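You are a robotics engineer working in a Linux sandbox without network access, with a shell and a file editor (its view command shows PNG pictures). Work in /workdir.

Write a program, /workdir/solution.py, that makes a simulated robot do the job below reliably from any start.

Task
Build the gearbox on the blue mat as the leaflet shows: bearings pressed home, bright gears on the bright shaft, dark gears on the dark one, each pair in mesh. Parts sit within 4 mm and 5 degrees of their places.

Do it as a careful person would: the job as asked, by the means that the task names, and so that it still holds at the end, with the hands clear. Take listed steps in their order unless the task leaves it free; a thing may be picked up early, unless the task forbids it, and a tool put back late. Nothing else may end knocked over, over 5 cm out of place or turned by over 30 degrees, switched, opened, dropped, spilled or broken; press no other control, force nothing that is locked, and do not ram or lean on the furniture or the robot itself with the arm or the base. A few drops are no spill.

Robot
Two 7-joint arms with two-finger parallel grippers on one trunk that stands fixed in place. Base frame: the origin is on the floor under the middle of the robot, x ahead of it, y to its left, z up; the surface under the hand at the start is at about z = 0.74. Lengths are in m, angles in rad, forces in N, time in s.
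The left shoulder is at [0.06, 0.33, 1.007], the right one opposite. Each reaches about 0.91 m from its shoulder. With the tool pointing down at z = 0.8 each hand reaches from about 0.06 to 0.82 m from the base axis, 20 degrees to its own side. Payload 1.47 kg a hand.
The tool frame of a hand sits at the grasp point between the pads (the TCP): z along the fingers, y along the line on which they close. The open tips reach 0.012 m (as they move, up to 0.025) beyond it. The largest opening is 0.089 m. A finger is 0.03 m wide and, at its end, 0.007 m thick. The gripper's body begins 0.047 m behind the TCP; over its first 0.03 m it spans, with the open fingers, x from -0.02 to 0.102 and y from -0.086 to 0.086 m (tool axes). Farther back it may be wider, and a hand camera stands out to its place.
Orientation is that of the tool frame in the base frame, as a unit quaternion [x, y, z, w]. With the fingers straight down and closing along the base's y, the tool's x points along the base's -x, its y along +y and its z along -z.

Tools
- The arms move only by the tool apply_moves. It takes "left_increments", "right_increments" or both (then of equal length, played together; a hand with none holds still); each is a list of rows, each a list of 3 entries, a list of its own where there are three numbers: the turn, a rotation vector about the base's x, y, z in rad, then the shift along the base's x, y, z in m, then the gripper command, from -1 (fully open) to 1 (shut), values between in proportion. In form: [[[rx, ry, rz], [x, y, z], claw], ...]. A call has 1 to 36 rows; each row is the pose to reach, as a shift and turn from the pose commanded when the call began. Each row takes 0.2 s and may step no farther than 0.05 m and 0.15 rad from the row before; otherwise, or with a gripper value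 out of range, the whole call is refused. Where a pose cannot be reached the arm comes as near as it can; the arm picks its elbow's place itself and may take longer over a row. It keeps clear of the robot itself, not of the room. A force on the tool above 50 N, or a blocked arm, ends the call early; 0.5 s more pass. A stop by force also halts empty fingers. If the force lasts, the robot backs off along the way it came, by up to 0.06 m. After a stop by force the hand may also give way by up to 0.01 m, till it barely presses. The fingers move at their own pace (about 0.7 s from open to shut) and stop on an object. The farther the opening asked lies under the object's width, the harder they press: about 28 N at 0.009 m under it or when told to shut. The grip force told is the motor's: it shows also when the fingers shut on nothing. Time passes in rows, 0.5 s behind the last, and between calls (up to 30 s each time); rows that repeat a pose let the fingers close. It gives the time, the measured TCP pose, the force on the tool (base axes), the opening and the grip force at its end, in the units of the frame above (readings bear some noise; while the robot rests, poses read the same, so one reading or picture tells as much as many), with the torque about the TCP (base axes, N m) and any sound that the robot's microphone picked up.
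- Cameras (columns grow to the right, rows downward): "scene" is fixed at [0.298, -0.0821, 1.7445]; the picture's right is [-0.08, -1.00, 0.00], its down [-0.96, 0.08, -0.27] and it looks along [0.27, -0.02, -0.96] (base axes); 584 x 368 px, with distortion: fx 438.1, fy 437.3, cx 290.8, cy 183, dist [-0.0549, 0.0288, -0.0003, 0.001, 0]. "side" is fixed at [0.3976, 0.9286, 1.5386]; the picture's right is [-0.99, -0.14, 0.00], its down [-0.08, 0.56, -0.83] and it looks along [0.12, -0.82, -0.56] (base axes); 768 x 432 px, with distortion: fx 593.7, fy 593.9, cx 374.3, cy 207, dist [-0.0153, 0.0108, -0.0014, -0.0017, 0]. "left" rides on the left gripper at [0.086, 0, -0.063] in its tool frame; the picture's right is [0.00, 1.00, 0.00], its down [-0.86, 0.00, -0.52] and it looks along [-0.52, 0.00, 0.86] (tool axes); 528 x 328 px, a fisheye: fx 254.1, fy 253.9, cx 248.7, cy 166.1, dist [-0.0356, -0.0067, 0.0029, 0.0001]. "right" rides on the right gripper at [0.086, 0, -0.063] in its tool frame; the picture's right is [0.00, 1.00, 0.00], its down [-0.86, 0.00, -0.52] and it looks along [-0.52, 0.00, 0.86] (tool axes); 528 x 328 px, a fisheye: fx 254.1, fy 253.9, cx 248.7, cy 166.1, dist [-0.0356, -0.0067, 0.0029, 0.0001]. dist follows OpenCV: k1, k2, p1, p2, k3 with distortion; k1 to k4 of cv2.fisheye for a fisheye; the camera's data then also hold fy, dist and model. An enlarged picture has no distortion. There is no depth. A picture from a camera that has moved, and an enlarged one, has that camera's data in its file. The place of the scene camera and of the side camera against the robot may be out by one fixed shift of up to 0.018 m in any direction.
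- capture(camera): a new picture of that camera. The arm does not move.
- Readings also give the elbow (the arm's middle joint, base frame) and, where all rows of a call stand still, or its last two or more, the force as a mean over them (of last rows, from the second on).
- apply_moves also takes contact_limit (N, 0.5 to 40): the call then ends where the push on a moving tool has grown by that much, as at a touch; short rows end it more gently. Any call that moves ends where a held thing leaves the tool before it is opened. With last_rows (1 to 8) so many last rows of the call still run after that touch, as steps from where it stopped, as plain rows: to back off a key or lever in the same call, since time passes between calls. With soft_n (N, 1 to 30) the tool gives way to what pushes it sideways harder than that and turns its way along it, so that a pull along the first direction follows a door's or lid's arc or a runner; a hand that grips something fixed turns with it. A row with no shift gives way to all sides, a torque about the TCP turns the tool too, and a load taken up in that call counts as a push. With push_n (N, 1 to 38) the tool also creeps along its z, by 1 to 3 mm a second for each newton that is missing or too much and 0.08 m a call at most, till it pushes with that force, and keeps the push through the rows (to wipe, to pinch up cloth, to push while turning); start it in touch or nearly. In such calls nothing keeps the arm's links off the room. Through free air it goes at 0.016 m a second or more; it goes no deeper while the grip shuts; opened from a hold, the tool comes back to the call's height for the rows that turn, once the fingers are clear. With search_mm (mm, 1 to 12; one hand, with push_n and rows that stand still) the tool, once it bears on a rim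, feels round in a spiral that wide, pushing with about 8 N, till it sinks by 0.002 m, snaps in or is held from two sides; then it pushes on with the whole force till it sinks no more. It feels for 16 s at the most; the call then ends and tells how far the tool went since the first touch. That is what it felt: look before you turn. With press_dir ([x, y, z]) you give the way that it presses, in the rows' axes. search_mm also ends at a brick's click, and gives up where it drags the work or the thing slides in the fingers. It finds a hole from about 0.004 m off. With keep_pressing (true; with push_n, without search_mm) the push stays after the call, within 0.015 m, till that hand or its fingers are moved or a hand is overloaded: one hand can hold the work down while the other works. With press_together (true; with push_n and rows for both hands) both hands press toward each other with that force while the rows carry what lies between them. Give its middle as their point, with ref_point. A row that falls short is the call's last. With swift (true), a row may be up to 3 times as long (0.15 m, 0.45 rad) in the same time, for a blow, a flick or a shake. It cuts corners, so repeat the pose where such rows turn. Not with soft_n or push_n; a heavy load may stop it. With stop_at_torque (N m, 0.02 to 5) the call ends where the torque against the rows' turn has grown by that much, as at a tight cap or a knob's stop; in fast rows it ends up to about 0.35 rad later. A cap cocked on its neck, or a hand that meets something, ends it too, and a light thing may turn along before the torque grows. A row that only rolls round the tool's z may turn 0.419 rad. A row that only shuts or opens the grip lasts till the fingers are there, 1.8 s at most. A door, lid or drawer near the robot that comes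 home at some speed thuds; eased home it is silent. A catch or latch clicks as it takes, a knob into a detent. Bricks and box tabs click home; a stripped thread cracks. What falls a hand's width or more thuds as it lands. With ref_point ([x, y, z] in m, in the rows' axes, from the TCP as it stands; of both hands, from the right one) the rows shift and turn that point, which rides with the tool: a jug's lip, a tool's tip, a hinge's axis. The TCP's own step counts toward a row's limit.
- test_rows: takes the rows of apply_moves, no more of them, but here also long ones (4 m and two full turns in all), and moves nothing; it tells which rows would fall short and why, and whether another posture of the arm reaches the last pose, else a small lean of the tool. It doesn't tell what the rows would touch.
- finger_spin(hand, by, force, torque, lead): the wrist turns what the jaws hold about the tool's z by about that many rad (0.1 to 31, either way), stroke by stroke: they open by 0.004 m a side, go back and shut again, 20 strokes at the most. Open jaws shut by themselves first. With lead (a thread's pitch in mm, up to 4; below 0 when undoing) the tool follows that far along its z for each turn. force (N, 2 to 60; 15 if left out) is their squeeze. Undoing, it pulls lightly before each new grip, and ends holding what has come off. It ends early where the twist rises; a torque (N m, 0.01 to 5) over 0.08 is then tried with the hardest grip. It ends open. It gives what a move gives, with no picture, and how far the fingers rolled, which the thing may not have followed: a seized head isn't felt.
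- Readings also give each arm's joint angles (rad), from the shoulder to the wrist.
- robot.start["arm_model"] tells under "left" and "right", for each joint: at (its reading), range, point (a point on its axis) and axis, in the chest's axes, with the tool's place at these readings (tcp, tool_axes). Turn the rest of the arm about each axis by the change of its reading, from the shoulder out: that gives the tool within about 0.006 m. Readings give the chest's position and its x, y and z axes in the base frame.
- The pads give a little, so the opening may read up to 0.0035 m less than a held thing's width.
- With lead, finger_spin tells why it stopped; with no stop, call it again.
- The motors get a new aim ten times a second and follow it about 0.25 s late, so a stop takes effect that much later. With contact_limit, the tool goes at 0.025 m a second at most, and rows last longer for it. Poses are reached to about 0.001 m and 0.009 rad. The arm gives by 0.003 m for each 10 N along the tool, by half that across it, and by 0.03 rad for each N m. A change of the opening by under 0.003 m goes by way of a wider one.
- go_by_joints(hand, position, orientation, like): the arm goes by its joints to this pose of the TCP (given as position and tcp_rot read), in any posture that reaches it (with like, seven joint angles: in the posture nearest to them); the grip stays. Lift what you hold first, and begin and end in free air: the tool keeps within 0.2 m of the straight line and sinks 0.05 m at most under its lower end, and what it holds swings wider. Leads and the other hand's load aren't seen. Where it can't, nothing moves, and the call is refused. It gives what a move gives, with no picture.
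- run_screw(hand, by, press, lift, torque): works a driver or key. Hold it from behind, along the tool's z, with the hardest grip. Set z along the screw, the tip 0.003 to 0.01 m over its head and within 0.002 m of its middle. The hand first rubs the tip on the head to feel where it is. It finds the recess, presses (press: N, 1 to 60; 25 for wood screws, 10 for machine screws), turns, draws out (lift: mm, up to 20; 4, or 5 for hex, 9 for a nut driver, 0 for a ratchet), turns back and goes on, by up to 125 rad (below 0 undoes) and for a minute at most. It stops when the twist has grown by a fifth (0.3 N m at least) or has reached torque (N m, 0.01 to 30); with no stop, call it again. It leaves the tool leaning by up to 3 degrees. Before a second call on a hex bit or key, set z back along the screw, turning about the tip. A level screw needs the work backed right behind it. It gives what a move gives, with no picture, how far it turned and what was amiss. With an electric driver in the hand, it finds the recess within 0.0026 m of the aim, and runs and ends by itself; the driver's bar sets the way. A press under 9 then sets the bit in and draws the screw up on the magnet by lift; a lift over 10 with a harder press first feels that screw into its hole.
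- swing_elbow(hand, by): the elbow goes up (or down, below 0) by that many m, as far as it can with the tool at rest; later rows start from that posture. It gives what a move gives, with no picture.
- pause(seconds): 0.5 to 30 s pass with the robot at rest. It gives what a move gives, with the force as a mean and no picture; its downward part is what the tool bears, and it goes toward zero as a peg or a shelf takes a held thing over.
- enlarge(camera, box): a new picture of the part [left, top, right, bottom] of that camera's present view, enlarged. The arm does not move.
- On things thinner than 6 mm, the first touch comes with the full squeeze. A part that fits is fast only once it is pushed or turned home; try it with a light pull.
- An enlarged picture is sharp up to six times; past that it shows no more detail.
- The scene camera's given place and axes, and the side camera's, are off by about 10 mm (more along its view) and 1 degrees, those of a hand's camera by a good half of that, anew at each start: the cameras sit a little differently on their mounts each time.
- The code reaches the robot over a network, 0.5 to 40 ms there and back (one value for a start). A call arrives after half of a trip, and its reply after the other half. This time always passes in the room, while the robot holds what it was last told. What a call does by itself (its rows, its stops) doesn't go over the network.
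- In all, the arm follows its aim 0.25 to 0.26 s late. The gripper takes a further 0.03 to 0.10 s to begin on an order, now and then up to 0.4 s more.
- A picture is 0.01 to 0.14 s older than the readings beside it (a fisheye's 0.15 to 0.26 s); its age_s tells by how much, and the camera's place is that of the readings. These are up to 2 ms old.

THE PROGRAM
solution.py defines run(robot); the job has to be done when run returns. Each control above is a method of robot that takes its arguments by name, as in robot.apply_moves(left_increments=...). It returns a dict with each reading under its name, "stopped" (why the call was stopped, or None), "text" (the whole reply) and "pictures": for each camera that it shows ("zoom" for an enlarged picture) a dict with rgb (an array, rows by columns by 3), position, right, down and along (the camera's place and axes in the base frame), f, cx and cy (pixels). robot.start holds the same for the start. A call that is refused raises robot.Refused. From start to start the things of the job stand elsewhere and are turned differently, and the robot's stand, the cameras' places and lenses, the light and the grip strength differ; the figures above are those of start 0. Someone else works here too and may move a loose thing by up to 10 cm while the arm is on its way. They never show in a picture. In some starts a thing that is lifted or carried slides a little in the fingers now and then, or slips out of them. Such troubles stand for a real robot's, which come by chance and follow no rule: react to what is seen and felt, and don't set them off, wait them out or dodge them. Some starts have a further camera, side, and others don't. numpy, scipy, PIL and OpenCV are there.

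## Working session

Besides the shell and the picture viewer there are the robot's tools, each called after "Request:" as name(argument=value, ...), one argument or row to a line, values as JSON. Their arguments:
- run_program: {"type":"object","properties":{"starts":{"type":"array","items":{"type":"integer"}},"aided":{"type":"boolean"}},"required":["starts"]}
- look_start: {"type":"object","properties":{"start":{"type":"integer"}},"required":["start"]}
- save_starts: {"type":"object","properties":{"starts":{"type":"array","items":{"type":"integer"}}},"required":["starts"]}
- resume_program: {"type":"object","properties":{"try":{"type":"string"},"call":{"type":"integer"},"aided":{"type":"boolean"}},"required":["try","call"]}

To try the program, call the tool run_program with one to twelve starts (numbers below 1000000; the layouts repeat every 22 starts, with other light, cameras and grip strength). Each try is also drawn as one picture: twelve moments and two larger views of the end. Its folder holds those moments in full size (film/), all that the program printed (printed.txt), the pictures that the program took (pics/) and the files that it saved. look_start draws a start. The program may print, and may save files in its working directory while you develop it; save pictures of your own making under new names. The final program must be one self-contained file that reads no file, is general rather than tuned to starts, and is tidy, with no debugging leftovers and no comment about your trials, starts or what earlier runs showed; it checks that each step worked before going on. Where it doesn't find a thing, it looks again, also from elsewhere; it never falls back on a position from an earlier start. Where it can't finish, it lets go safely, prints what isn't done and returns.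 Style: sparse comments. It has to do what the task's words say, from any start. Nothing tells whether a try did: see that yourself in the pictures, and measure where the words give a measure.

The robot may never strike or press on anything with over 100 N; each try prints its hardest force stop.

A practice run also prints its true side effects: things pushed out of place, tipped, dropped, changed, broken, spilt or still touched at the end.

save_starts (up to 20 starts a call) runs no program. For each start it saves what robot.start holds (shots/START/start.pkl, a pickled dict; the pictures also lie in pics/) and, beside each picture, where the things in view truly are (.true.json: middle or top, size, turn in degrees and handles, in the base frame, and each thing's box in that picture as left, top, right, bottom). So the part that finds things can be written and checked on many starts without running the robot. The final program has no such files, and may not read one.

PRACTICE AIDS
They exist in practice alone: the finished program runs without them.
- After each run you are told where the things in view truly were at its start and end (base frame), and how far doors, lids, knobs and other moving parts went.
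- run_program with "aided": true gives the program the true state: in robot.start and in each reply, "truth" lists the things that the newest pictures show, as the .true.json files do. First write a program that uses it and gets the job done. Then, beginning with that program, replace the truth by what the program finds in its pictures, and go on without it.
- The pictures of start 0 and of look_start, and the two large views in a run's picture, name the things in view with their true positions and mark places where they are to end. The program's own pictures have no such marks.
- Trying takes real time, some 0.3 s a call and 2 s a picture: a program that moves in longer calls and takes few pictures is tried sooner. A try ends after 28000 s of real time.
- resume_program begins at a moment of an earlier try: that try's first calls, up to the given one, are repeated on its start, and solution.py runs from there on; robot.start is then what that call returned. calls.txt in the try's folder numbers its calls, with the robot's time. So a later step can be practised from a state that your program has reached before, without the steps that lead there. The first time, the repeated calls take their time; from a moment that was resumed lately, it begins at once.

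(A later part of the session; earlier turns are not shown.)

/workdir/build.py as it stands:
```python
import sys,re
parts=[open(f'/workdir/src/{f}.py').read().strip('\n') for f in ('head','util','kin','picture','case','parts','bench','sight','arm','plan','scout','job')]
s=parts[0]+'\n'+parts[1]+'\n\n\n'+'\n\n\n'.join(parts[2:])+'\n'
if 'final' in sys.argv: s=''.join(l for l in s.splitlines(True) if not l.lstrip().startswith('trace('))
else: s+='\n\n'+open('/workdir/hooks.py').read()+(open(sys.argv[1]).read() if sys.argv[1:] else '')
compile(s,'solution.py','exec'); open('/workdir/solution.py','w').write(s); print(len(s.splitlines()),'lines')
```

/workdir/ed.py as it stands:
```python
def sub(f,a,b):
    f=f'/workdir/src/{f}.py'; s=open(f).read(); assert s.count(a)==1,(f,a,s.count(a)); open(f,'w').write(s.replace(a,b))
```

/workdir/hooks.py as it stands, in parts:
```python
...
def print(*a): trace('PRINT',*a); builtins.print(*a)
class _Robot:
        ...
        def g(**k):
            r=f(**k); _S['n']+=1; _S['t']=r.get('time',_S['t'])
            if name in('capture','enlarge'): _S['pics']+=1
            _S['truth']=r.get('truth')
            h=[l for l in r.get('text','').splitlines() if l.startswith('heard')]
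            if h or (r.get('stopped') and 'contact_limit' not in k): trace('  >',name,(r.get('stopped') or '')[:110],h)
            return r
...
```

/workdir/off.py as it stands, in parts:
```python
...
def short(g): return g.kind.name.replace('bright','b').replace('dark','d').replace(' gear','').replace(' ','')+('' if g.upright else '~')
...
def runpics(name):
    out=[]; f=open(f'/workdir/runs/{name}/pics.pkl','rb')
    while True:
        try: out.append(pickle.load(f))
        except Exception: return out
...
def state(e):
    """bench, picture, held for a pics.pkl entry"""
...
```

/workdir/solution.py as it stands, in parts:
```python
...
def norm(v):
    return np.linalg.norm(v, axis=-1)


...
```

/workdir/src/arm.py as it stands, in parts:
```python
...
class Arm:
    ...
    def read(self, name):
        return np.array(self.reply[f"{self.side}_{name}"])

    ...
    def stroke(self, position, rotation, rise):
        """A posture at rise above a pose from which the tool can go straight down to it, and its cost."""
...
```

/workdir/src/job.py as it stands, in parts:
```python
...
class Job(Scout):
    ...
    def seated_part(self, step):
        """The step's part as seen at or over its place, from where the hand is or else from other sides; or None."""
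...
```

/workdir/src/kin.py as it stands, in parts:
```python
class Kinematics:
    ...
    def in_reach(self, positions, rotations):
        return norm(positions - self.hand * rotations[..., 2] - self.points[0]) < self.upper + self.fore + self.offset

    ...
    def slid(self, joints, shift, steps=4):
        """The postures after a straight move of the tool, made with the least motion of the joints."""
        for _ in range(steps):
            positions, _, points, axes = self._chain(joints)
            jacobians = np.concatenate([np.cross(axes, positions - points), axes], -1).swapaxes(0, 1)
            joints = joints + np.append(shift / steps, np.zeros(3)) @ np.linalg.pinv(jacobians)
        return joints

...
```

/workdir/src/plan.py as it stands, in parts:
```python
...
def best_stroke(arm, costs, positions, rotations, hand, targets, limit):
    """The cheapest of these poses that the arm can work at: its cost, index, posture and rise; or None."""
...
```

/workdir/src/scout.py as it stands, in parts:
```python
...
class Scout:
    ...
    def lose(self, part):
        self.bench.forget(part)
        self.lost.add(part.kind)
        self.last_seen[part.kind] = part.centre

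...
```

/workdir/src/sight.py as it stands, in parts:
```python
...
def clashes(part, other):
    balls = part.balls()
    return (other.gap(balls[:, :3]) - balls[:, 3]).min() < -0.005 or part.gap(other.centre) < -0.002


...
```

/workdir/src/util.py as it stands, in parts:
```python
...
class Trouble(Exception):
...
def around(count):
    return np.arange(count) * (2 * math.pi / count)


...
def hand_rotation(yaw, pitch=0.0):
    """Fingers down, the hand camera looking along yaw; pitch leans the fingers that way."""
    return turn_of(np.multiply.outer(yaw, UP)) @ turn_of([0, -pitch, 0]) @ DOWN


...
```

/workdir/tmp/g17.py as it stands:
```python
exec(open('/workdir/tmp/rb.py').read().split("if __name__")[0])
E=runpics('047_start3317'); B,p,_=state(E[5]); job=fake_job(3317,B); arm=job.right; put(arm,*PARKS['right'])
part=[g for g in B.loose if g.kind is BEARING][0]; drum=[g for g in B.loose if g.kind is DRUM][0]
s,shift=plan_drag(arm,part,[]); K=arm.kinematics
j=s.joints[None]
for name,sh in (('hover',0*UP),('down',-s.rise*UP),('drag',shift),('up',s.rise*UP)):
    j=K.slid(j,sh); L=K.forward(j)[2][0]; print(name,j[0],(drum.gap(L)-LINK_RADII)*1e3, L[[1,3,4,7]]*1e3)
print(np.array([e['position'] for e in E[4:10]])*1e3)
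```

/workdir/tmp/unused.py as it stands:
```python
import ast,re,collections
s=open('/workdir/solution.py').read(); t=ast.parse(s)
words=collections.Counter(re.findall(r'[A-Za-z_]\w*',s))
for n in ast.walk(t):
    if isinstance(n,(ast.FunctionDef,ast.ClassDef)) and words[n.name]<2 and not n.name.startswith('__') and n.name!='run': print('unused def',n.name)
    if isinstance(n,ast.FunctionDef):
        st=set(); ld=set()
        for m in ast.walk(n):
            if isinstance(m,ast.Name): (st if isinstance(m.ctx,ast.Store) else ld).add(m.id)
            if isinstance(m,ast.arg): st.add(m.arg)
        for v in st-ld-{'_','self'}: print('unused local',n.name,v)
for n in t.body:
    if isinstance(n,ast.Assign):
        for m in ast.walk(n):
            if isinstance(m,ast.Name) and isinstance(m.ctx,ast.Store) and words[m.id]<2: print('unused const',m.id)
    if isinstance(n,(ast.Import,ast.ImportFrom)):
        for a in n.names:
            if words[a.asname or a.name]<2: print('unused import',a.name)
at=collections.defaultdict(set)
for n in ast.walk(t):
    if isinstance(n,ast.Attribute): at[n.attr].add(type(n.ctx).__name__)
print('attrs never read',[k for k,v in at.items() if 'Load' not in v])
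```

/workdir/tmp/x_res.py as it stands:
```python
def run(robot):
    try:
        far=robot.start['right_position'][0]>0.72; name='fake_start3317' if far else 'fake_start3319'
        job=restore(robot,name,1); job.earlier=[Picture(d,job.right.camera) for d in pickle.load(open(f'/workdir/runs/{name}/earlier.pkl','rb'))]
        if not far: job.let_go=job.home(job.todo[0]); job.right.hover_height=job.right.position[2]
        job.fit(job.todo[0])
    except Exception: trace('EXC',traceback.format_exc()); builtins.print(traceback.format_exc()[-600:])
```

View /workdir/tmp/v.png

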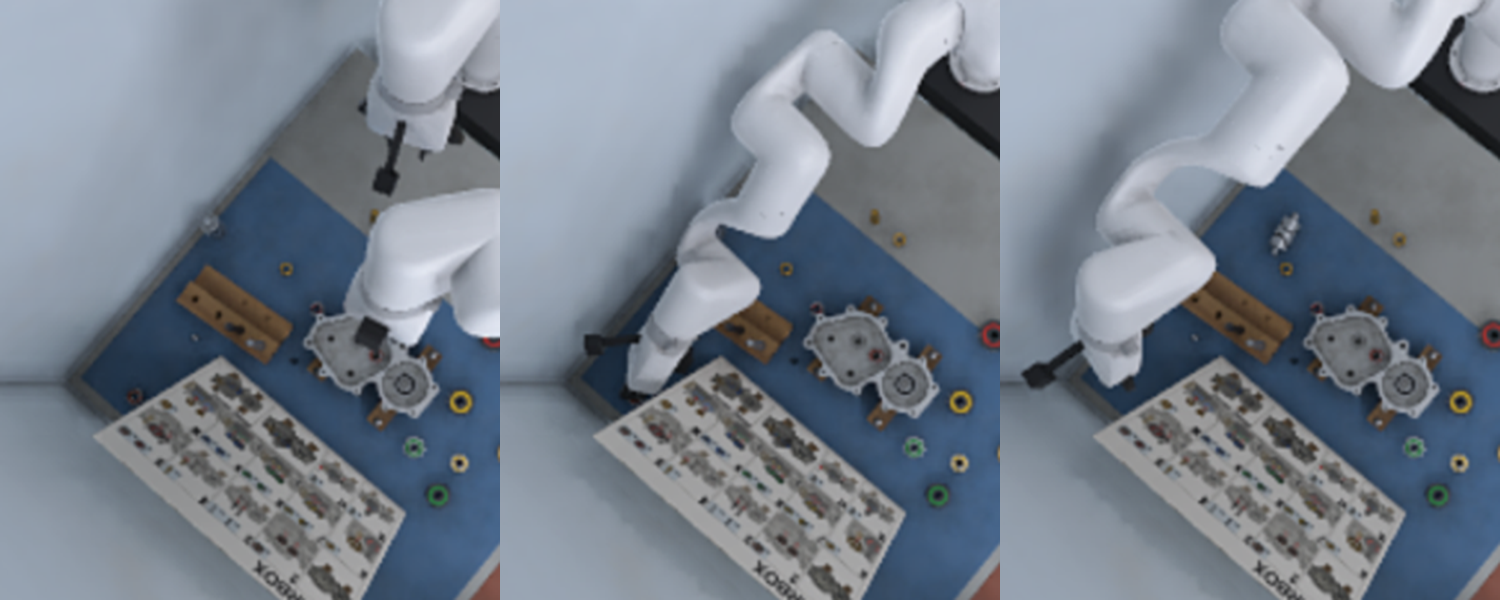

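```bash
cd /workdir && python - <<'E'
from ed import sub
sub('arm','''    def stroke(self, position, rotation, rise):
        """A posture at rise above a pose from which the tool can go straight down to it, and its cost."""''','''    def stroke(self, position, rotation, rise, shift=None):
        """A posture at rise above a pose from which the tool can go straight down to it, then on by shift; and its cost."""''')
sub('arm','''        costs = np.where(sound, costs + np.maximum(self.strain(low) - self.strain(high), 0), np.inf)
''','''        strain = self.strain(low)
        if shift is not None:
            strain = np.max([strain] + [self.strain(self.kinematics.slid(low, share * shift)) for share in (0.5, 1)], 0)
        costs = np.where(sound, costs + np.maximum(strain - self.strain(high), 0), np.inf)
''')
sub('plan','''def best_stroke(arm, costs, positions, rotations, hand, targets, limit):''','''def best_stroke(arm, costs, positions, rotations, hand, targets, limit, shift=None):''')
sub('plan','''arm.stroke(positions[index], rotations[index], rise)''','''arm.stroke(positions[index], rotations[index], rise, shift)''')
sub('plan','''[part] * len(totals), limit):''','''[part] * len(totals), limit, shift):''')
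sub('scout','''        near_right = self.right.kinematics.in_reach(target, hand_rotation(around(16), 0.6)).any()
''','''        near_right = target[1] < 0 or self.right.kinematics.in_reach(target, hand_rotation(around(16), 0.6)).any()
''')
E
time python tmp/g17.py; python build.py tmp/x_res.py
```

```text
hover [-0.12  1.24  0.04  0.92 -0.11  0.11  0.85] [396.47 280.8  310.18 253.06 178.53 118.79  91.17  78.9  105.61 167.38 166.32 173.38] [[ 346.68 -418.86 1049.27]
 [ 455.3  -376.57 1075.64]
 [ 538.19 -383.39 1020.12]
 [ 676.31 -449.84  928.27]]
down [-0.12  1.38  0.04  0.81 -0.1   0.08  0.84] [377.85 254.19 284.9  217.49 140.49  74.02  46.09  40.34  77.1  131.97 138.13 152.34] [[ 349.92 -418.34 1009.42]
 [ 459.36 -376.25 1032.47]
 [ 540.49 -383.1   974.4 ]
 [ 675.55 -449.63  878.17]]
drag [-0.15  1.16  0.04  1.24 -0.12 -0.12  0.85] [408.13 300.88 324.9  250.64 165.29  89.87  45.54  16.14  55.19 104.46 102.59 111.06] [[ 339.36 -426.82 1073.75]
 [ 452.02 -386.98 1074.81]
 [ 519.5  -393.81 1001.33]
 [ 631.48 -460.29  878.99]]
up [-0.16  1.04  0.05  1.31 -0.12 -0.07  0.85] [428.02 332.01 355.18 288.9  204.84 134.46  92.96  63.55  86.75 144.64 134.29 135.35] [[ 328.9  -426.66 1108.1 ]
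 [ 441.35 -386.79 1114.99]
 [ 512.55 -393.64 1045.11]
 [ 630.86 -460.14  928.89]]
[[ 718.8 -366.4  967.2]
 [ 887.5 -469.5  908.7]
 [ 761.2 -334.1  917.7]
 [ 754.5 -337.6  917.5]
 [ 921.5 -436.8  918.6]
 [ 921.  -437.8  868.3]]
2468 lines
real	0m3.988s
user	0m4.004s
sys	0m0.168s
```

Request:
resume_program(
  try="046_start3317",
  call=75,
)

```text
start 3317: the program ran to its end; ended at 251 s after 53 calls; force stops 0; side effects: none; picture: runs/048_start3317/film.png
truly, at the start (base frame, m): long bright shaft middle [0.717, -0.294, 0.796], turned -85.0 degrees; dark shaft middle [0.721, -0.34, 0.791], turned -85.0 degrees; short yellow-plated spindle middle [0.421, -0.287, 0.771], turned 31.0 degrees; shift drum middle [0.614, -0.488, 0.782], turned -81.0 degrees; bronze thrust collar middle [0.42, -0.232, 0.744], turned -124.0 degrees; hollow dowel middle [0.702, -0.236, 0.75], turned 129.0 degrees; bronze thrust collar middle [0.588, -0.352, 0.744], turned -103.0 degrees; hollow dowel middle [0.783, -0.395, 0.75], turned 130.0 degrees; bright red-ringed gear middle [0.607, -0.263, 0.746], turned 132.0 degrees; dark red-ringed gear middle [0.444, 0.004, 0.746], turned -2.0 degrees; bright yellow-ringed gear middle [0.654, 0.098, 0.746], turned 100.0 degrees; dark yellow-ringed gear middle [0.571, 0.033, 0.746], turned 100.0 degrees; bright green-ringed gear middle [0.683, 0.02, 0.746], turned -100.0 degrees; dark green-ringed gear middle [0.719, 0.104, 0.746], turned 68.0 degrees; bright blue-ringed gear middle [0.454, 0.087, 0.746], turned 132.0 degrees; dark blue-ringed gear middle [0.464, 0.178, 0.746], turned -54.0 degrees
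truly, at the end (base frame, m): long bright shaft middle [0.717, -0.294, 0.796], turned -85.0 degrees; dark shaft middle [0.721, -0.34, 0.791], turned -85.0 degrees; short yellow-plated spindle middle [0.421, -0.287, 0.771], turned 31.0 degrees; shift drum middle [0.614, -0.488, 0.782], turned -81.0 degrees; bronze thrust collar middle [0.42, -0.232, 0.744], turned -124.0 degrees; hollow dowel middle [0.702, -0.236, 0.75], turned 129.0 degrees; bronze thrust collar middle [0.588, -0.352, 0.744], turned -103.0 degrees; hollow dowel middle [0.783, -0.395, 0.75], turned 130.0 degrees; dark red-ringed gear middle [0.444, 0.004, 0.746], turned -2.0 degrees; bright yellow-ringed gear middle [0.654, 0.098, 0.746], turned 100.0 degrees; dark yellow-ringed gear middle [0.571, 0.033, 0.746], turned 100.0 degrees; bright green-ringed gear middle [0.683, 0.02, 0.746], turned -100.0 degrees; dark green-ringed gear middle [0.719, 0.104, 0.746], turned 68.0 degrees; bright blue-ringed gear middle [0.454, 0.087, 0.746], turned 132.0 degrees; dark blue-ringed gear middle [0.464, 0.178, 0.746], turned -54.0 degrees; white-ringed kick pinion middle [0.586, 0.153, 0.746], turned -178.0 degrees
```

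Request:
resume_program(
  try="046_start3319",
  call=555,
)

```text
start 3319: the program ran to its end; ended at 1167 s after 145 calls; force stops 0; side effects: none; picture: runs/049_start3319/film.png
truly, at the start (base frame, m): long bright shaft middle [0.765, -0.33, 0.796], turned -84.0 degrees; dark shaft middle [0.77, -0.375, 0.791], turned -84.0 degrees; short yellow-plated spindle middle [0.638, -0.327, 0.771], turned 126.0 degrees; shift drum middle [0.548, -0.37, 0.782], turned 80.0 degrees; bronze thrust collar middle [0.6, -0.475, 0.744], turned -1.0 degrees; hollow dowel middle [0.788, -0.528, 0.75], turned -151.0 degrees; bronze thrust collar middle [0.664, -0.504, 0.744], turned 89.0 degrees; hollow dowel middle [0.414, -0.291, 0.75], turned -93.0 degrees; bright red-ringed gear middle [0.739, 0.107, 0.746], turned -148.0 degrees; dark red-ringed gear middle [0.4, 0.025, 0.746], turned 167.0 degrees; bright yellow-ringed gear middle [0.51, -0.184, 0.746], turned 69.0 degrees; dark yellow-ringed gear middle [0.67, 0.076, 0.746], turned -80.0 degrees; bright green-ringed gear middle [0.56, 0.085, 0.746], turned 4.0 degrees; dark green-ringed gear middle [0.658, -0.013, 0.746], turned 125.0 degrees; bright blue-ringed gear middle [0.754, -0.166, 0.746], turned -20.0 degrees; dark blue-ringed gear middle [0.487, -0.079, 0.746], turned 98.0 degrees
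truly, at the end (base frame, m): long bright shaft middle [0.654, -0.18, 0.813], turned -83.0 degrees; dark shaft middle [0.654, -0.219, 0.808], turned -77.0 degrees; short yellow-plated spindle middle [0.681, -0.258, 0.793], turned 133.0 degrees; shift drum middle [0.704, -0.195, 0.804], turned 95.0 degrees; bronze thrust collar middle [0.654, -0.18, 0.837], turned -1.0 degrees; hollow dowel middle [0.57, -0.153, 0.745], turned 88.0 degrees; bronze thrust collar middle [0.654, -0.219, 0.837], turned 87.0 degrees; hollow dowel middle [0.613, -0.156, 0.795], turned -110.0 degrees; bright red-ringed gear middle [0.654, -0.179, 0.791], turned 114.0 degrees; dark red-ringed gear middle [0.654, -0.219, 0.791], turned 161.0 degrees; bright yellow-ringed gear middle [0.654, -0.18, 0.803], turned 77.0 degrees; dark yellow-ringed gear middle [0.654, -0.22, 0.803], turned -20.0 degrees; bright green-ringed gear middle [0.654, -0.18, 0.815], turned -3.0 degrees; dark green-ringed gear middle [0.654, -0.219, 0.815], turned 102.0 degrees; bright blue-ringed gear middle [0.655, -0.18, 0.827], turned 7.0 degrees; dark blue-ringed gear middle [0.654, -0.219, 0.827], turned 143.0 degrees
The dowel: it is not at its place.
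The dowel: there is no room to press.
The dowel: there is no room to press.
The dowel: there is no room to press.
The dowel: there is no room to press.
The dowel: there is no room to press.
The dowel: there is no room to press.
The dowel: there is no room to press.
The dowel: there is no room to press.
The dowel: there is no room to press.
The dowel: there is no room to press.
The dowel: there is no room to press.
The dowel: there is no room to press.
The dowel: there is no room to press.
The dowel: there is no room to press.
The dowel: there is no room to press.
The dowel: there is no room to press.
The dowel: there is no room to press.
Traceback (most recent call last):
  File "solution.py", line 2467, in run
    job.fit(job.todo[0])
    ~~~~~~~^^^^^^^^^^^^^
  File "solution.py", line 2375, in fit
    raise Trouble(f"the {step.kind.name} could not be fitted")
<run_path>.Trouble: the dowel could not be fitted
```

```bash
cd /workdir; cut -c1-230 runs/049_start3319/log.txt | head -90
```

```text
0s #0 p0 STEP dowel 0
0s #1 p1 case offset [-0.55  0.46  0.3   1.09] 168 0.79
0s #1 p1 above dowel@[ 614.4 -155.   795. ] s0.41x1 [ 0.55  0.53 -0.21]
883s #5 p2 case offset [-0.04 -0.08  0.28  0.13] 192 0.90
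889s #7 p2 pressed 3.98 [-0.5 -0.4  2. ] 
893s #9 p3 case offset [-0.02  0.11  0.14  0.65] 192 0.87
893s #9 p3 above dowel@[ 613.8 -155.5  798.4] s0.10x1 [0.   0.1  3.19]
898s #11 p4 case offset [0.37 0.17 0.11 0.25] 171 0.90
898s #11 p4 above dowel@[ 613.7 -155.7  797. ] s0.26x1 [-0.11 -0.16  1.74]
901s #13 p5 case offset [0.43 0.41 0.04 0.15] 131 0.80
901s #13 p5 above dowel@[ 614.1 -155.9  796. ] s0.18x1 [ 0.22 -0.33  0.74]
906s #15 p6 case offset [ 0.23 -0.13  0.28  1.08] 168 0.86
906s #15 p6 above dowel@[ 613.9 -155.7  803.1] s0.14x1 [ 0.09 -0.12  7.88]
906s #15 p6 PRINT The dowel: it is not at its place.
906s #15 p6 STEP dowel 1
906s #15 p6 search 0 1.00 ['dowel'] 0
908s #17 p7 loose 
908s #17 p7 search 1 0.66 ['dowel'] 0
913s #19 p8 loose 
913s #19 p8 search 2 0.56 ['dowel'] 0
913s #19 p8 combed dowel~@[ 588.5 -167.8  745.2]ax[0.99 0.16 0.  ] s0.53x2 dowel@[ 611.8 -151.9  801.6]ax[-0.33  0.48  0.81] s0.51x2
936s #25 p11 examined dowel~@[ 588.5 -167.8  745.2]ax[0.99 0.16 0.  ] s0.53x2 -> dowel~@[ 588.4 -167.8  745.2]ax[0.99 0.17 0.  ] s0.45x3 dowel~@[ 588.4 -167.8  745.2]ax[0.99 0.17 0.  ] s0.45x3
936s #25 p11 search 3 0.56 ['dowel'] 0
947s #31 p14 examined dowel@[ 611.8 -151.9  801.6]ax[-0.33  0.48  0.81] s0.51x2 -> dowel@[ 611.9 -152.3  801.6]ax[-0.33  0.48  0.81] s0.56x3 dowel@[ 611.9 -152.2  801.3]ax[-0.32  0.48  0.81] s0.55x3
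947s #31 p14 search 4 0.56 ['dowel'] 0
947s #31 p14 combed dowel~@[ 588.5 -167.8  745.2]ax[-0.99 -0.16  0.  ] s0.54x2 dowel@[ 611.8 -151.8  801.6]ax[-0.33  0.48  0.81] s0.44x2
957s #33 p15 loose dowel~(588,-168)0.45 dowel(598,-135)0.34?
957s #33 p15 search 5 0.44 ['dowel'] 1
963s #35 p16 loose dowel~(588,-168)0.45
963s #35 p16 search 6 0.43 ['dowel'] 0
963s #35 p16 combed dowel~@[ 588.5 -168.2  745.2]ax[-0.99 -0.16  0.  ] s0.49x4 dowel@[ 608.9 -150.4  800.2]ax[-0.03  0.31  0.95] s0.30x4 dowel@[ 611.7 -152.5  801. ]ax[-0.33  0.5   0.8 ] s0.20x4
963s #35 p16 combed dowel~@[ 588.5 -168.2  745.2]ax[0.99 0.16 0.  ] s0.49x4 dowel~@[ 611.7 -152.5  800.9]ax[-0.34  0.5   0.8 ] s0.28x4 dowel~@[ 688.5 -114.1  775.1]ax[ 0.96 -0.12  0.24] s0.03x4
983s #37 p17 loose dowel~(588,-168)0.45
983s #37 p17 search 7 0.37 ['dowel'] 0
983s #37 p17 combed dowel~@[ 609.7 -114.5  764.9]ax[ 0.21  0.98 -0.01] s0.06x2 dowel~@[ 591.  -107.1  768.8]ax[ 0.03 -1.    0.05] s0.06x4
990s #39 p18 loose dowel~(588,-168)0.45
990s #39 p18 search 8 0.32 ['dowel'] 0
990s #39 p18 combed dowel@[ 611.9 -264.4  790. ]ax[0.52 0.22 0.82] s0.54x1 dowel~@[ 604.8 -203.9  762.5]ax[0.59 0.57 0.57] s0.07x3
1005s #45 p21 examined dowel@[ 611.9 -264.4  790. ]ax[0.52 0.22 0.82] s0.54x1 -> dowel@[ 612.9 -264.4  790. ]ax[0.52 0.22 0.82] s0.04x3 dowel@[ 612.1 -264.7  790.4]ax[0.54 0.24 0.81] s0.03x3
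1005s #45 p21 search 9 0.32 ['dowel'] 0
1008s #47 p22 loose dowel~(588,-168)0.45
1008s #47 p22 search 10 0.27 ['dowel'] 0
1008s #47 p22 combed dowel~@[ 841.9 -299.6  754.5]ax[-0.76 -0.21 -0.62] s0.21x2 dowel@[ 666.8 -298.   787.7]ax[0.09 0.59 0.8 ] s0.02x2
1017s #49 p23 loose dowel~(588,-168)0.45 dowel(594,-154)0.45?
1017s #49 p23 search 11 0.23 ['dowel'] 1
1020s #51 p24 loose dowel~(588,-168)0.45
1036s #57 p27 examined dowel~@[ 588.4 -167.8  745.2]ax[0.99 0.17 0.  ] s0.45x3 -> dowel~@[ 588.5 -167.7  745.2]ax[0.99 0.16 0.  ] s0.45x3 dowel~@[ 588.5 -167.7  745.2]ax[0.99 0.16 0.  ] s0.45x3
1036s #57 p27 plan dowel~@[ 588.5 -167.7  745.2]ax[0.99 0.16 0.  ] s0.45x3 right c4.1 [c1.9 yaw3.30 p-1.02 o20 d0.0] [c2.2 yaw5.24 p0.55 o14 d4.5] held[-4.  0. 37.] p0.55 out[0. 0.] to [ 614. -156.  785.] t0.00
1062s #61 p28 hover dowel~@[ 587.9 -168.   745.4]ax[0.99 0.16 0.  ] s0.55x1 [-0.56 -0.31  0.14]
1062s #61 p28 joints [-0.02 -0.01  0.02 -0.    0.01  0.   -0.01] [ 0.58  0.78 -0.16  2.48  0.21 -1.09  0.16]
1066s #63 p28 gripped 9.60 10.00 [ 0.  -0.2  0.3] [ 0.57  0.77 -0.16  2.47  0.21 -1.09  0.16]
1066s #64 p29 held [-1.39  0.   -0.1 ] look 0.28 [ 2.24 -0.08 -2.03] 3.50
1082s #77 p30 load 0.28 0.28 0.48 [0.02 0.22 0.67] 0.36
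1086s #79 p31 case offset [-0.37  0.66  0.48  1.38] 151 0.54
1088s #80 p31 lowered True 12.76 [ 0.59  0.52 -0.01] [-1.51 -0.87  0.53]
1088s #81 p32 load 0.48 0.00 0.00 [0. 0. 0.] 0.00
1088s #83 p34 slipped dowel@[ 610.8 -150.6  815.1]ax[ 0.04 -0.07  1.  ] s0.60x1 0.46 [-0.21 -0.71 -0.51] -0.31
1096s #84 p34 rubbed 0.00 [ 0.8 -0.6  3.2]
1097s #86 p35 load 0.46 0.40 0.39 [ 0.36 -0.01  0.02] -3.91
1097s #87 p36 case offset [-0.22  0.67  0.65  1.4 ] 152 0.54
1098s #88 p36 lowered True 12.93 [-0.69 -0.13  0.07] [-0.69 -0.52  0.84]
1098s #89 p37 load 0.46 0.49 0.48 [ 5.17 -0.42 -4.8 ] -1.01
1106s #90 p37 rubbed 0.40 [ 0.8 -1.1  2.9]
1107s #92 p38 load 0.46 0.40 0.43 [ 0.46 -0.02 -0.06] -3.65
1107s #93 p39 case offset [-0.24  0.64  0.83  1.44] 152 0.54
1109s #94 p39 lowered True 12.81 [-0.62  0.09 -0.91] [-1.4  -0.62  0.53]
1109s #95 p40 load 0.46 0.53 0.49 [ 3.89 -0.34 -3.88] -0.87
1117s #96 p40 rubbed 0.10 [-0.1 -0.1  3. ]
1118s #98 p41 load 0.46 0.45 0.45 [ 0.23 -0.04 -0.24] -0.03
1118s #99 p42 case offset [-0.32  0.53  0.52  2.35] 152 0.54
1121s #100 p42 lowered True 2.62 [-0.72  0.71 -0.84] [-1.09 -1.22  1.83]
1121s #101 p43 load 0.46 0.41 0.48 [ 3.28 -0.24 -2.58] 2.66
1129s #102 p43 rubbed 0.00 [ 0.9 -1.1  3.1]
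1130s #104 p44 load 0.46 0.46 0.49 [ 2.83 -0.12 -1.77] -3.49
1130s #105 p45 case offset [-0.12  0.77  0.68  3.37] 139 0.42
1132s #106 p45 lowered True 1.88 [-0.82 -1.13  0.5 ] [-0.81 -0.43  1.94]
1138s #109 p46 case offset [-0.28  0.29 -0.08  0.73] 172 0.88
1138s #109 p46 above dowel@[ 613.8 -155.7  803. ] s0.31x1 [-0.01 -0.18  7.77]
1140s #111 p47 case offset [ 0.87 -0.11  0.2  -1.44] 118 0.90
1140s #111 p47 above dowel@[ 613.9 -155.5  795.5] s0.63x1 [0.02 0.08 0.3 ]
1140s #111 p47 PRINT The dowel: there is no room to press.
1140s #111 p47 STEP dowel 2
1142s #113 p48 case offset [0.56 0.15 0.2  0.15] 118 0.90
1142s #113 p48 above dowel@[ 613.9 -155.5  795.5] s0.62x1 [0.01 0.07 0.25]
1142s #113 p48 PRINT The dowel: there is no room to press.
1142s #113 p48 STEP dowel 3
1143s #115 p49 case offset [0.56 0.15 0.2  0.14] 118 0.90
1143s #115 p49 above dowel@[ 613.9 -155.5  795.5] s0.62x1 [0.01 0.07 0.25]
1143s #115 p49 PRINT The dowel: there is no room to press.
1143s #115 p49 STEP dowel 4
```

```bash
cd /workdir && cat > tmp/h19.py <<'E'
exec(open('/workdir/tmp/rb.py').read().split("if __name__")[0])
E=runpics('049_start3319')
for k in (11,14,15,16,23,24,27,28,46,47):
    B,p,_=state(E[k-1]); print(k,[(short(g),g.centre*1e3,g.axis,round(g.score,2)) for g in B.loose])
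E
python tmp/h19.py
```

```text
11 []
14 [('dowel~', array([ 588.42, -167.76,  745.23]), array([0.99, 0.17, 0.  ]), 0.45)]
15 [('dowel~', array([ 588.42, -167.76,  745.23]), array([0.99, 0.17, 0.  ]), 0.45)]
16 [('dowel~', array([ 588.42, -167.76,  745.23]), array([0.99, 0.17, 0.  ]), 0.45), ('dowel', array([ 597.74, -134.6 ,  750.23]), array([0., 0., 1.]), 0.34)]
23 [('dowel~', array([ 588.42, -167.76,  745.23]), array([0.99, 0.17, 0.  ]), 0.45)]
24 [('dowel~', array([ 588.42, -167.76,  745.23]), array([0.99, 0.17, 0.  ]), 0.45), ('dowel', array([ 593.64, -154.06,  750.23]), array([0., 0., 1.]), 0.45)]
27 [('dowel~', array([ 588.42, -167.76,  745.23]), array([0.99, 0.17, 0.  ]), 0.45), ('dowel', array([ 611.91, -152.35,  801.64]), array([-0.33,  0.48,  0.81]), 0.27)]
28 [('dowel~', array([ 588.48, -167.74,  745.23]), array([0.99, 0.16, 0.  ]), 0.45), ('dowel', array([ 611.91, -152.35,  801.64]), array([-0.33,  0.48,  0.81]), 0.27)]
46 [('dowel', array([ 611.91, -152.35,  801.64]), array([-0.33,  0.48,  0.81]), 0.27)]
47 [('dowel', array([ 611.91, -152.35,  801.64]), array([-0.33,  0.48,  0.81]), 0.27)]
```

```bash
cd /workdir && python - <<'E'
from ed import sub
sub('parts','''        return not self.upright or (len(self.sights)''','''        return self.axis[2] < 1 or (len(self.sights)''')
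sub('sight','''(each for each in bench.loose if each.upright), key''','''(each for each in bench.loose if each.axis[2] == 1), key''')
sub('job','''        """The step's part as seen at or over its place, from where the hand is or else from other sides; or None."""''','''        """The step's part as seen at or over its place, from where the hand is or else from other sides; and that picture."""''')
sub('job','''                    self.earlier = self.earlier[:5] + self.earlier[5:][-2:] + [picture]
                    return part
        return None
''','''                    self.bench.loose = [other for other in self.bench.loose if not clashes(part, other)]
                    return part, picture
        self.lose(home)
        raise Trouble("it is not at its place")
''')
sub('job','''            part, self.let_go = self.seated_part(step), None
            if part is None:
                self.lose(home)
                raise Trouble("it is not at its place")
''','''            self.let_go = None
            part, picture = self.seated_part(step)
''')
sub('job','''(presses > 1 and not self.turns_left)):
                return
''','''(presses > 1 and not self.turns_left)):
                self.earlier = self.earlier[:5] + self.earlier[5:][-2:] + [picture]
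                return
''')
E
grep -n "def clashes" -A4 src/sight.py; grep -n "\.sure" src/*.py | cut -c1-170; python build.py tmp/x_res.py
```

```text
123:def clashes(part, other):
124-    balls = part.balls()
125-    return (other.gap(balls[:, :3]) - balls[:, 3]).min() < -0.005 or part.gap(other.centre) < -0.002
126-
127-
src/job.py:55:            if best is None and other is not part and other.sure and other.gap(part.skin()).min() < 0.04:
src/scout.py:91:        return [part for part in self.bench.loose if part.kind == kind and part.sure and len(self.failed_at(part)) < 4]
src/scout.py:102:        before = [part for part in self.bench.loose if part.sure]
src/scout.py:109:        self.bench.loose = [part for part in self.bench.loose if part.sure or part.kind in lacking or len(part.sights) < 3]
src/scout.py:126:        unlike = [] if part.sure else [eye for _, eye in part.sights]
src/scout.py:143:        better = [other for other in self.bench.loose if other.sure and other.score > part.score]
src/scout.py:162:            doubts = [part for part in bench.loose if part.kind in lacking and not part.sure and doubted.count(part) < 2]
src/scout.py:192:        bench.loose = [part for part in bench.loose if part.sure]
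src/sight.py:136:        astray = kind.long and bench.surveyed and not any(part.kind is kind and part.sure for part in bench.loose)
src/sight.py:156:        if found.score < (0.15 if part.sure else 0.24):
src/sight.py:175:        if all(part.score > other.score + 0.1 * other.sure for other in rivals) and not any(clashes(part, other) for other in bench.fitted):
2468 lines
```

Request:
resume_program(
  try="046_start3319",
  call=555,
)

```text
start 3319: the program ran to its end; ended at 1122 s after 80 calls; force stops 0; side effects: none; picture: runs/050_start3319/film.png
truly, at the start (base frame, m): long bright shaft middle [0.765, -0.33, 0.796], turned -84.0 degrees; dark shaft middle [0.77, -0.375, 0.791], turned -84.0 degrees; short yellow-plated spindle middle [0.638, -0.327, 0.771], turned 126.0 degrees; shift drum middle [0.548, -0.37, 0.782], turned 80.0 degrees; bronze thrust collar middle [0.6, -0.475, 0.744], turned -1.0 degrees; hollow dowel middle [0.788, -0.528, 0.75], turned -151.0 degrees; bronze thrust collar middle [0.664, -0.504, 0.744], turned 89.0 degrees; hollow dowel middle [0.414, -0.291, 0.75], turned -93.0 degrees; bright red-ringed gear middle [0.739, 0.107, 0.746], turned -148.0 degrees; dark red-ringed gear middle [0.4, 0.025, 0.746], turned 167.0 degrees; bright yellow-ringed gear middle [0.51, -0.184, 0.746], turned 69.0 degrees; dark yellow-ringed gear middle [0.67, 0.076, 0.746], turned -80.0 degrees; bright green-ringed gear middle [0.56, 0.085, 0.746], turned 4.0 degrees; dark green-ringed gear middle [0.658, -0.013, 0.746], turned 125.0 degrees; bright blue-ringed gear middle [0.754, -0.166, 0.746], turned -20.0 degrees; dark blue-ringed gear middle [0.487, -0.079, 0.746], turned 98.0 degrees
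truly, at the end (base frame, m): long bright shaft middle [0.654, -0.18, 0.813], turned -83.0 degrees; dark shaft middle [0.654, -0.219, 0.808], turned -77.0 degrees; short yellow-plated spindle middle [0.681, -0.258, 0.793], turned 133.0 degrees; shift drum middle [0.704, -0.195, 0.804], turned 95.0 degrees; bronze thrust collar middle [0.654, -0.18, 0.837], turned -1.0 degrees; hollow dowel middle [0.613, -0.156, 0.795], turned -157.0 degrees; bronze thrust collar middle [0.654, -0.219, 0.837], turned 87.0 degrees; hollow dowel middle [0.588, -0.168, 0.745], turned 99.0 degrees; bright red-ringed gear middle [0.654, -0.179, 0.791], turned 114.0 degrees; dark red-ringed gear middle [0.654, -0.219, 0.791], turned 161.0 degrees; bright yellow-ringed gear middle [0.654, -0.18, 0.803], turned 77.0 degrees; dark yellow-ringed gear middle [0.654, -0.22, 0.803], turned -20.0 degrees; bright green-ringed gear middle [0.654, -0.18, 0.815], turned -3.0 degrees; dark green-ringed gear middle [0.654, -0.219, 0.815], turned 102.0 degrees; bright blue-ringed gear middle [0.655, -0.18, 0.827], turned 7.0 degrees; dark blue-ringed gear middle [0.654, -0.219, 0.827], turned 143.0 degrees
The dowel: it is not at its place.
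```

```bash
cd /workdir && python - <<'E'
from ed import sub
sub('job',''' if norm(turn) < 0.15 and now.axis @ before.axis > 0 else now)''',''' if norm(turn) < 0.15 else now)''')
E
python build.py final && python tmp/unused.py; awk 'length>140{print FILENAME": "FNR}' solution.py; cp solution.py final_1541.py; diff final_1405.py solution.py | head -150
```

```text
2371 lines
attrs never read []
581c581
<         return not self.upright or (len(self.sights) >= enough and self.score > 0.33)
---
>         return self.axis[2] < 1 or (len(self.sights) >= enough and self.score > 0.33)
954c954
<     for part in sorted((each for each in bench.loose if each.upright), key=lambda each: each.score):
---
>     for part in sorted((each for each in bench.loose if each.axis[2] == 1), key=lambda each: each.score):
1120,1121c1120,1121
<     for first in np.arange(-1.8, 1.8, 0.4):
<         angles = first + np.arange(0, 0.4, 0.033 if load.kind.long else 0.08)
---
>     swings = np.arange(-1.8, 1.8, 0.4)[:, None] + np.arange(0, 0.4, 0.033 if load.kind.long else 0.08)
>     for angles in [[0.0]] if load.kind is DOWEL else swings:
1198a1199
> VIEW_PITCHES, FAR_PITCHES = (0.0, -0.25, 0.25, 0.5), (-0.5, -0.75, -1.0)
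1227a1229,1234
> def view_poses(target, distance, pitches):
>     """Positions and rotations of the tool at which its camera sees target just past the fingers."""
>     rotations = np.concatenate([hand_rotation(around(16) + 0.2, pitch) for pitch in pitches])
>     return target - rotations @ (CAMERA_PLACE + distance * np.array([-0.276, 0, 0.961])), rotations
> 
> 
1329,1330c1336,1337
<     def stroke(self, position, rotation, rise):
<         """A posture at rise above a pose from which the tool can go straight down to it, and its cost."""
---
>     def stroke(self, position, rotation, rise, shift=None):
>         """A posture at rise above a pose from which the tool can go straight down to it, then on by shift; and its cost."""
1336c1343,1346
<         costs = np.where(sound, costs + np.maximum(self.strain(low) - self.strain(high), 0), np.inf)
---
>         strain = self.strain(low)
>         if shift is not None:
>             strain = np.max([strain] + [self.strain(self.kinematics.slid(low, share * shift)) for share in (0.5, 1)], 0)
>         costs = np.where(sound, costs + np.maximum(strain - self.strain(high), 0), np.inf)
1449c1459
<     def view(self, target, radius, distance, unlike=(), without=None, pitches=(0.0, -0.25, 0.25, 0.5)):
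---
>     def view(self, target, radius, distance, unlike=(), without=None, pitches=VIEW_PITCHES):
1451,1455c1461,1463
<         hand, yaws = self.balls(), around(16) + 0.2
<         rotations = np.concatenate([hand_rotation(yaws, pitch) for pitch in pitches])
<         rays = rotations @ [-0.276, 0, 0.961]
<         eyes = target - distance * rays
<         positions = eyes - rotations @ CAMERA_PLACE
---
>         hand, (positions, rotations) = self.balls(), view_poses(target, distance, pitches)
>         eyes = positions + rotations @ CAMERA_PLACE
>         rays = unit(target - eyes)
1574c1582
< def best_stroke(arm, costs, positions, rotations, hand, targets, limit):
---
> def best_stroke(arm, costs, positions, rotations, hand, targets, limit, shift=None):
1581c1589
<         joints, cost = arm.stroke(positions[index], rotations[index], rise)
---
>         joints, cost = arm.stroke(positions[index], rotations[index], rise, shift)
1691c1699
< def touches(part):
---
> def touches(part, shoulder):
1693,1694c1701,1704
<     leans = turn_of([lean * way for lean in (0.3, 0.6) for way in heading(around(8))])
<     rotations = np.concatenate([hand_rotation(around(72)), *(leans[:, None] @ hand_rotation(YAWS[::3]))])
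---
>     yaw = math.atan2(*(part.centre - shoulder)[1::-1])
>     outward = [lean * way for lean in (0.75, 0.87, 1.0) for way in heading(np.radians([-110, -90, -70]))]
>     leans = turn_of([lean * way for lean in (0.3, 0.6) for way in heading(around(8))] + outward)
>     rotations = turn_of(yaw * UP) @ np.concatenate([hand_rotation(around(72)), *(leans[:, None] @ hand_rotation(YAWS[::3]))])
1705c1715
<     positions, rotations, pads = touches(part)
---
>     positions, rotations, pads = touches(part, arm.kinematics.points[0])
1721c1731
<         if found := best_stroke(arm, totals, positions, rotations, hand, [part] * len(totals), limit):
---
>         if found := best_stroke(arm, totals, positions, rotations, hand, [part] * len(totals), limit, shift):
1727a1738
> VIEWS = ((0, VIEW_PITCHES), (0.07, VIEW_PITCHES), (0.04, FAR_PITCHES), (0.14, FAR_PITCHES))
1836c1847
<         near_right = self.right.kinematics.in_reach(target, hand_rotation(around(16), 0.6)).any()
---
>         near_right = target[1] < 0 or self.right.kinematics.in_reach(target, hand_rotation(around(16), 0.6)).any()
1838,1839c1849,1850
<         for arm, farther in itertools.product(arms, (0, 0.07)):
<             if arm.kinematics.in_reach(target + (distance - 0.1) * UP, hand_rotation(around(16), 0.5)).any():
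---
>         for arm, (farther, pitches) in itertools.product(arms, VIEWS):
>             if arm.kinematics.in_reach(*view_poses(target, distance + farther, pitches)).any():
1841c1852
<                     if picture := self.use(arm).view(target, radius, distance + farther, unlike, without):
---
>                     if picture := self.use(arm).view(target, radius, distance + farther, unlike, without, pitches):
2105c2116
<             arm.held = between_pads(arm.held.moved(shift, turn) if norm(now.axis - before.axis) < 0.15 else now)
---
>             arm.held = between_pads(arm.held.moved(shift, turn) if norm(turn) < 0.15 else now)
2201c2212
<         """Presses a part down with the finger tips, astride the shaft if it is on one."""
---
>         """Presses a part down with the finger tips, astride the shaft if it is on one; gives the height that its foot is felt at."""
2212a2224
>         felt = part.foot[2] + arm.read("position")[2] - stroke.position[2] + 0.003
2213a2226
>         return felt
2216c2229
<         """The step's part as seen at or over its place, from where the hand is or else from other sides; or None."""
---
>         """The step's part as seen at or over its place, from where the hand is or else from other sides; and that picture."""
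2224,2226c2237,2240
<                     self.earlier = self.earlier[:5] + self.earlier[5:][-2:] + [picture]
<                     return part
<         return None
---
>                     self.bench.loose = [other for other in self.bench.loose if not clashes(part, other)]
>                     return part, picture
>         self.lose(home)
>         raise Trouble("it is not at its place")
2247c2261
<         home = self.home(step)
---
>         home, felt = self.home(step), math.inf
2249,2253c2263,2266
<             part, self.let_go = self.seated_part(step), None
<             if part is None:
<                 self.lose(home)
<                 raise Trouble("it is not at its place")
<             down = part.foot[2] - home.foot[2] < 0.0025
---
>             self.let_go = None
>             part, picture = self.seated_part(step)
>             # a dowel that sticks askew in its hole can look seated, so it is also felt
>             down = part.foot[2] - home.foot[2] < 0.0025 and (step.kind is not DOWEL or felt - home.foot[2] < 0.003)
2254a2268
>                 self.earlier = self.earlier[:5] + self.earlier[5:][-2:] + [picture]
2258c2272
<                 self.press(part)
---
>                 felt = self.press(part)
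```

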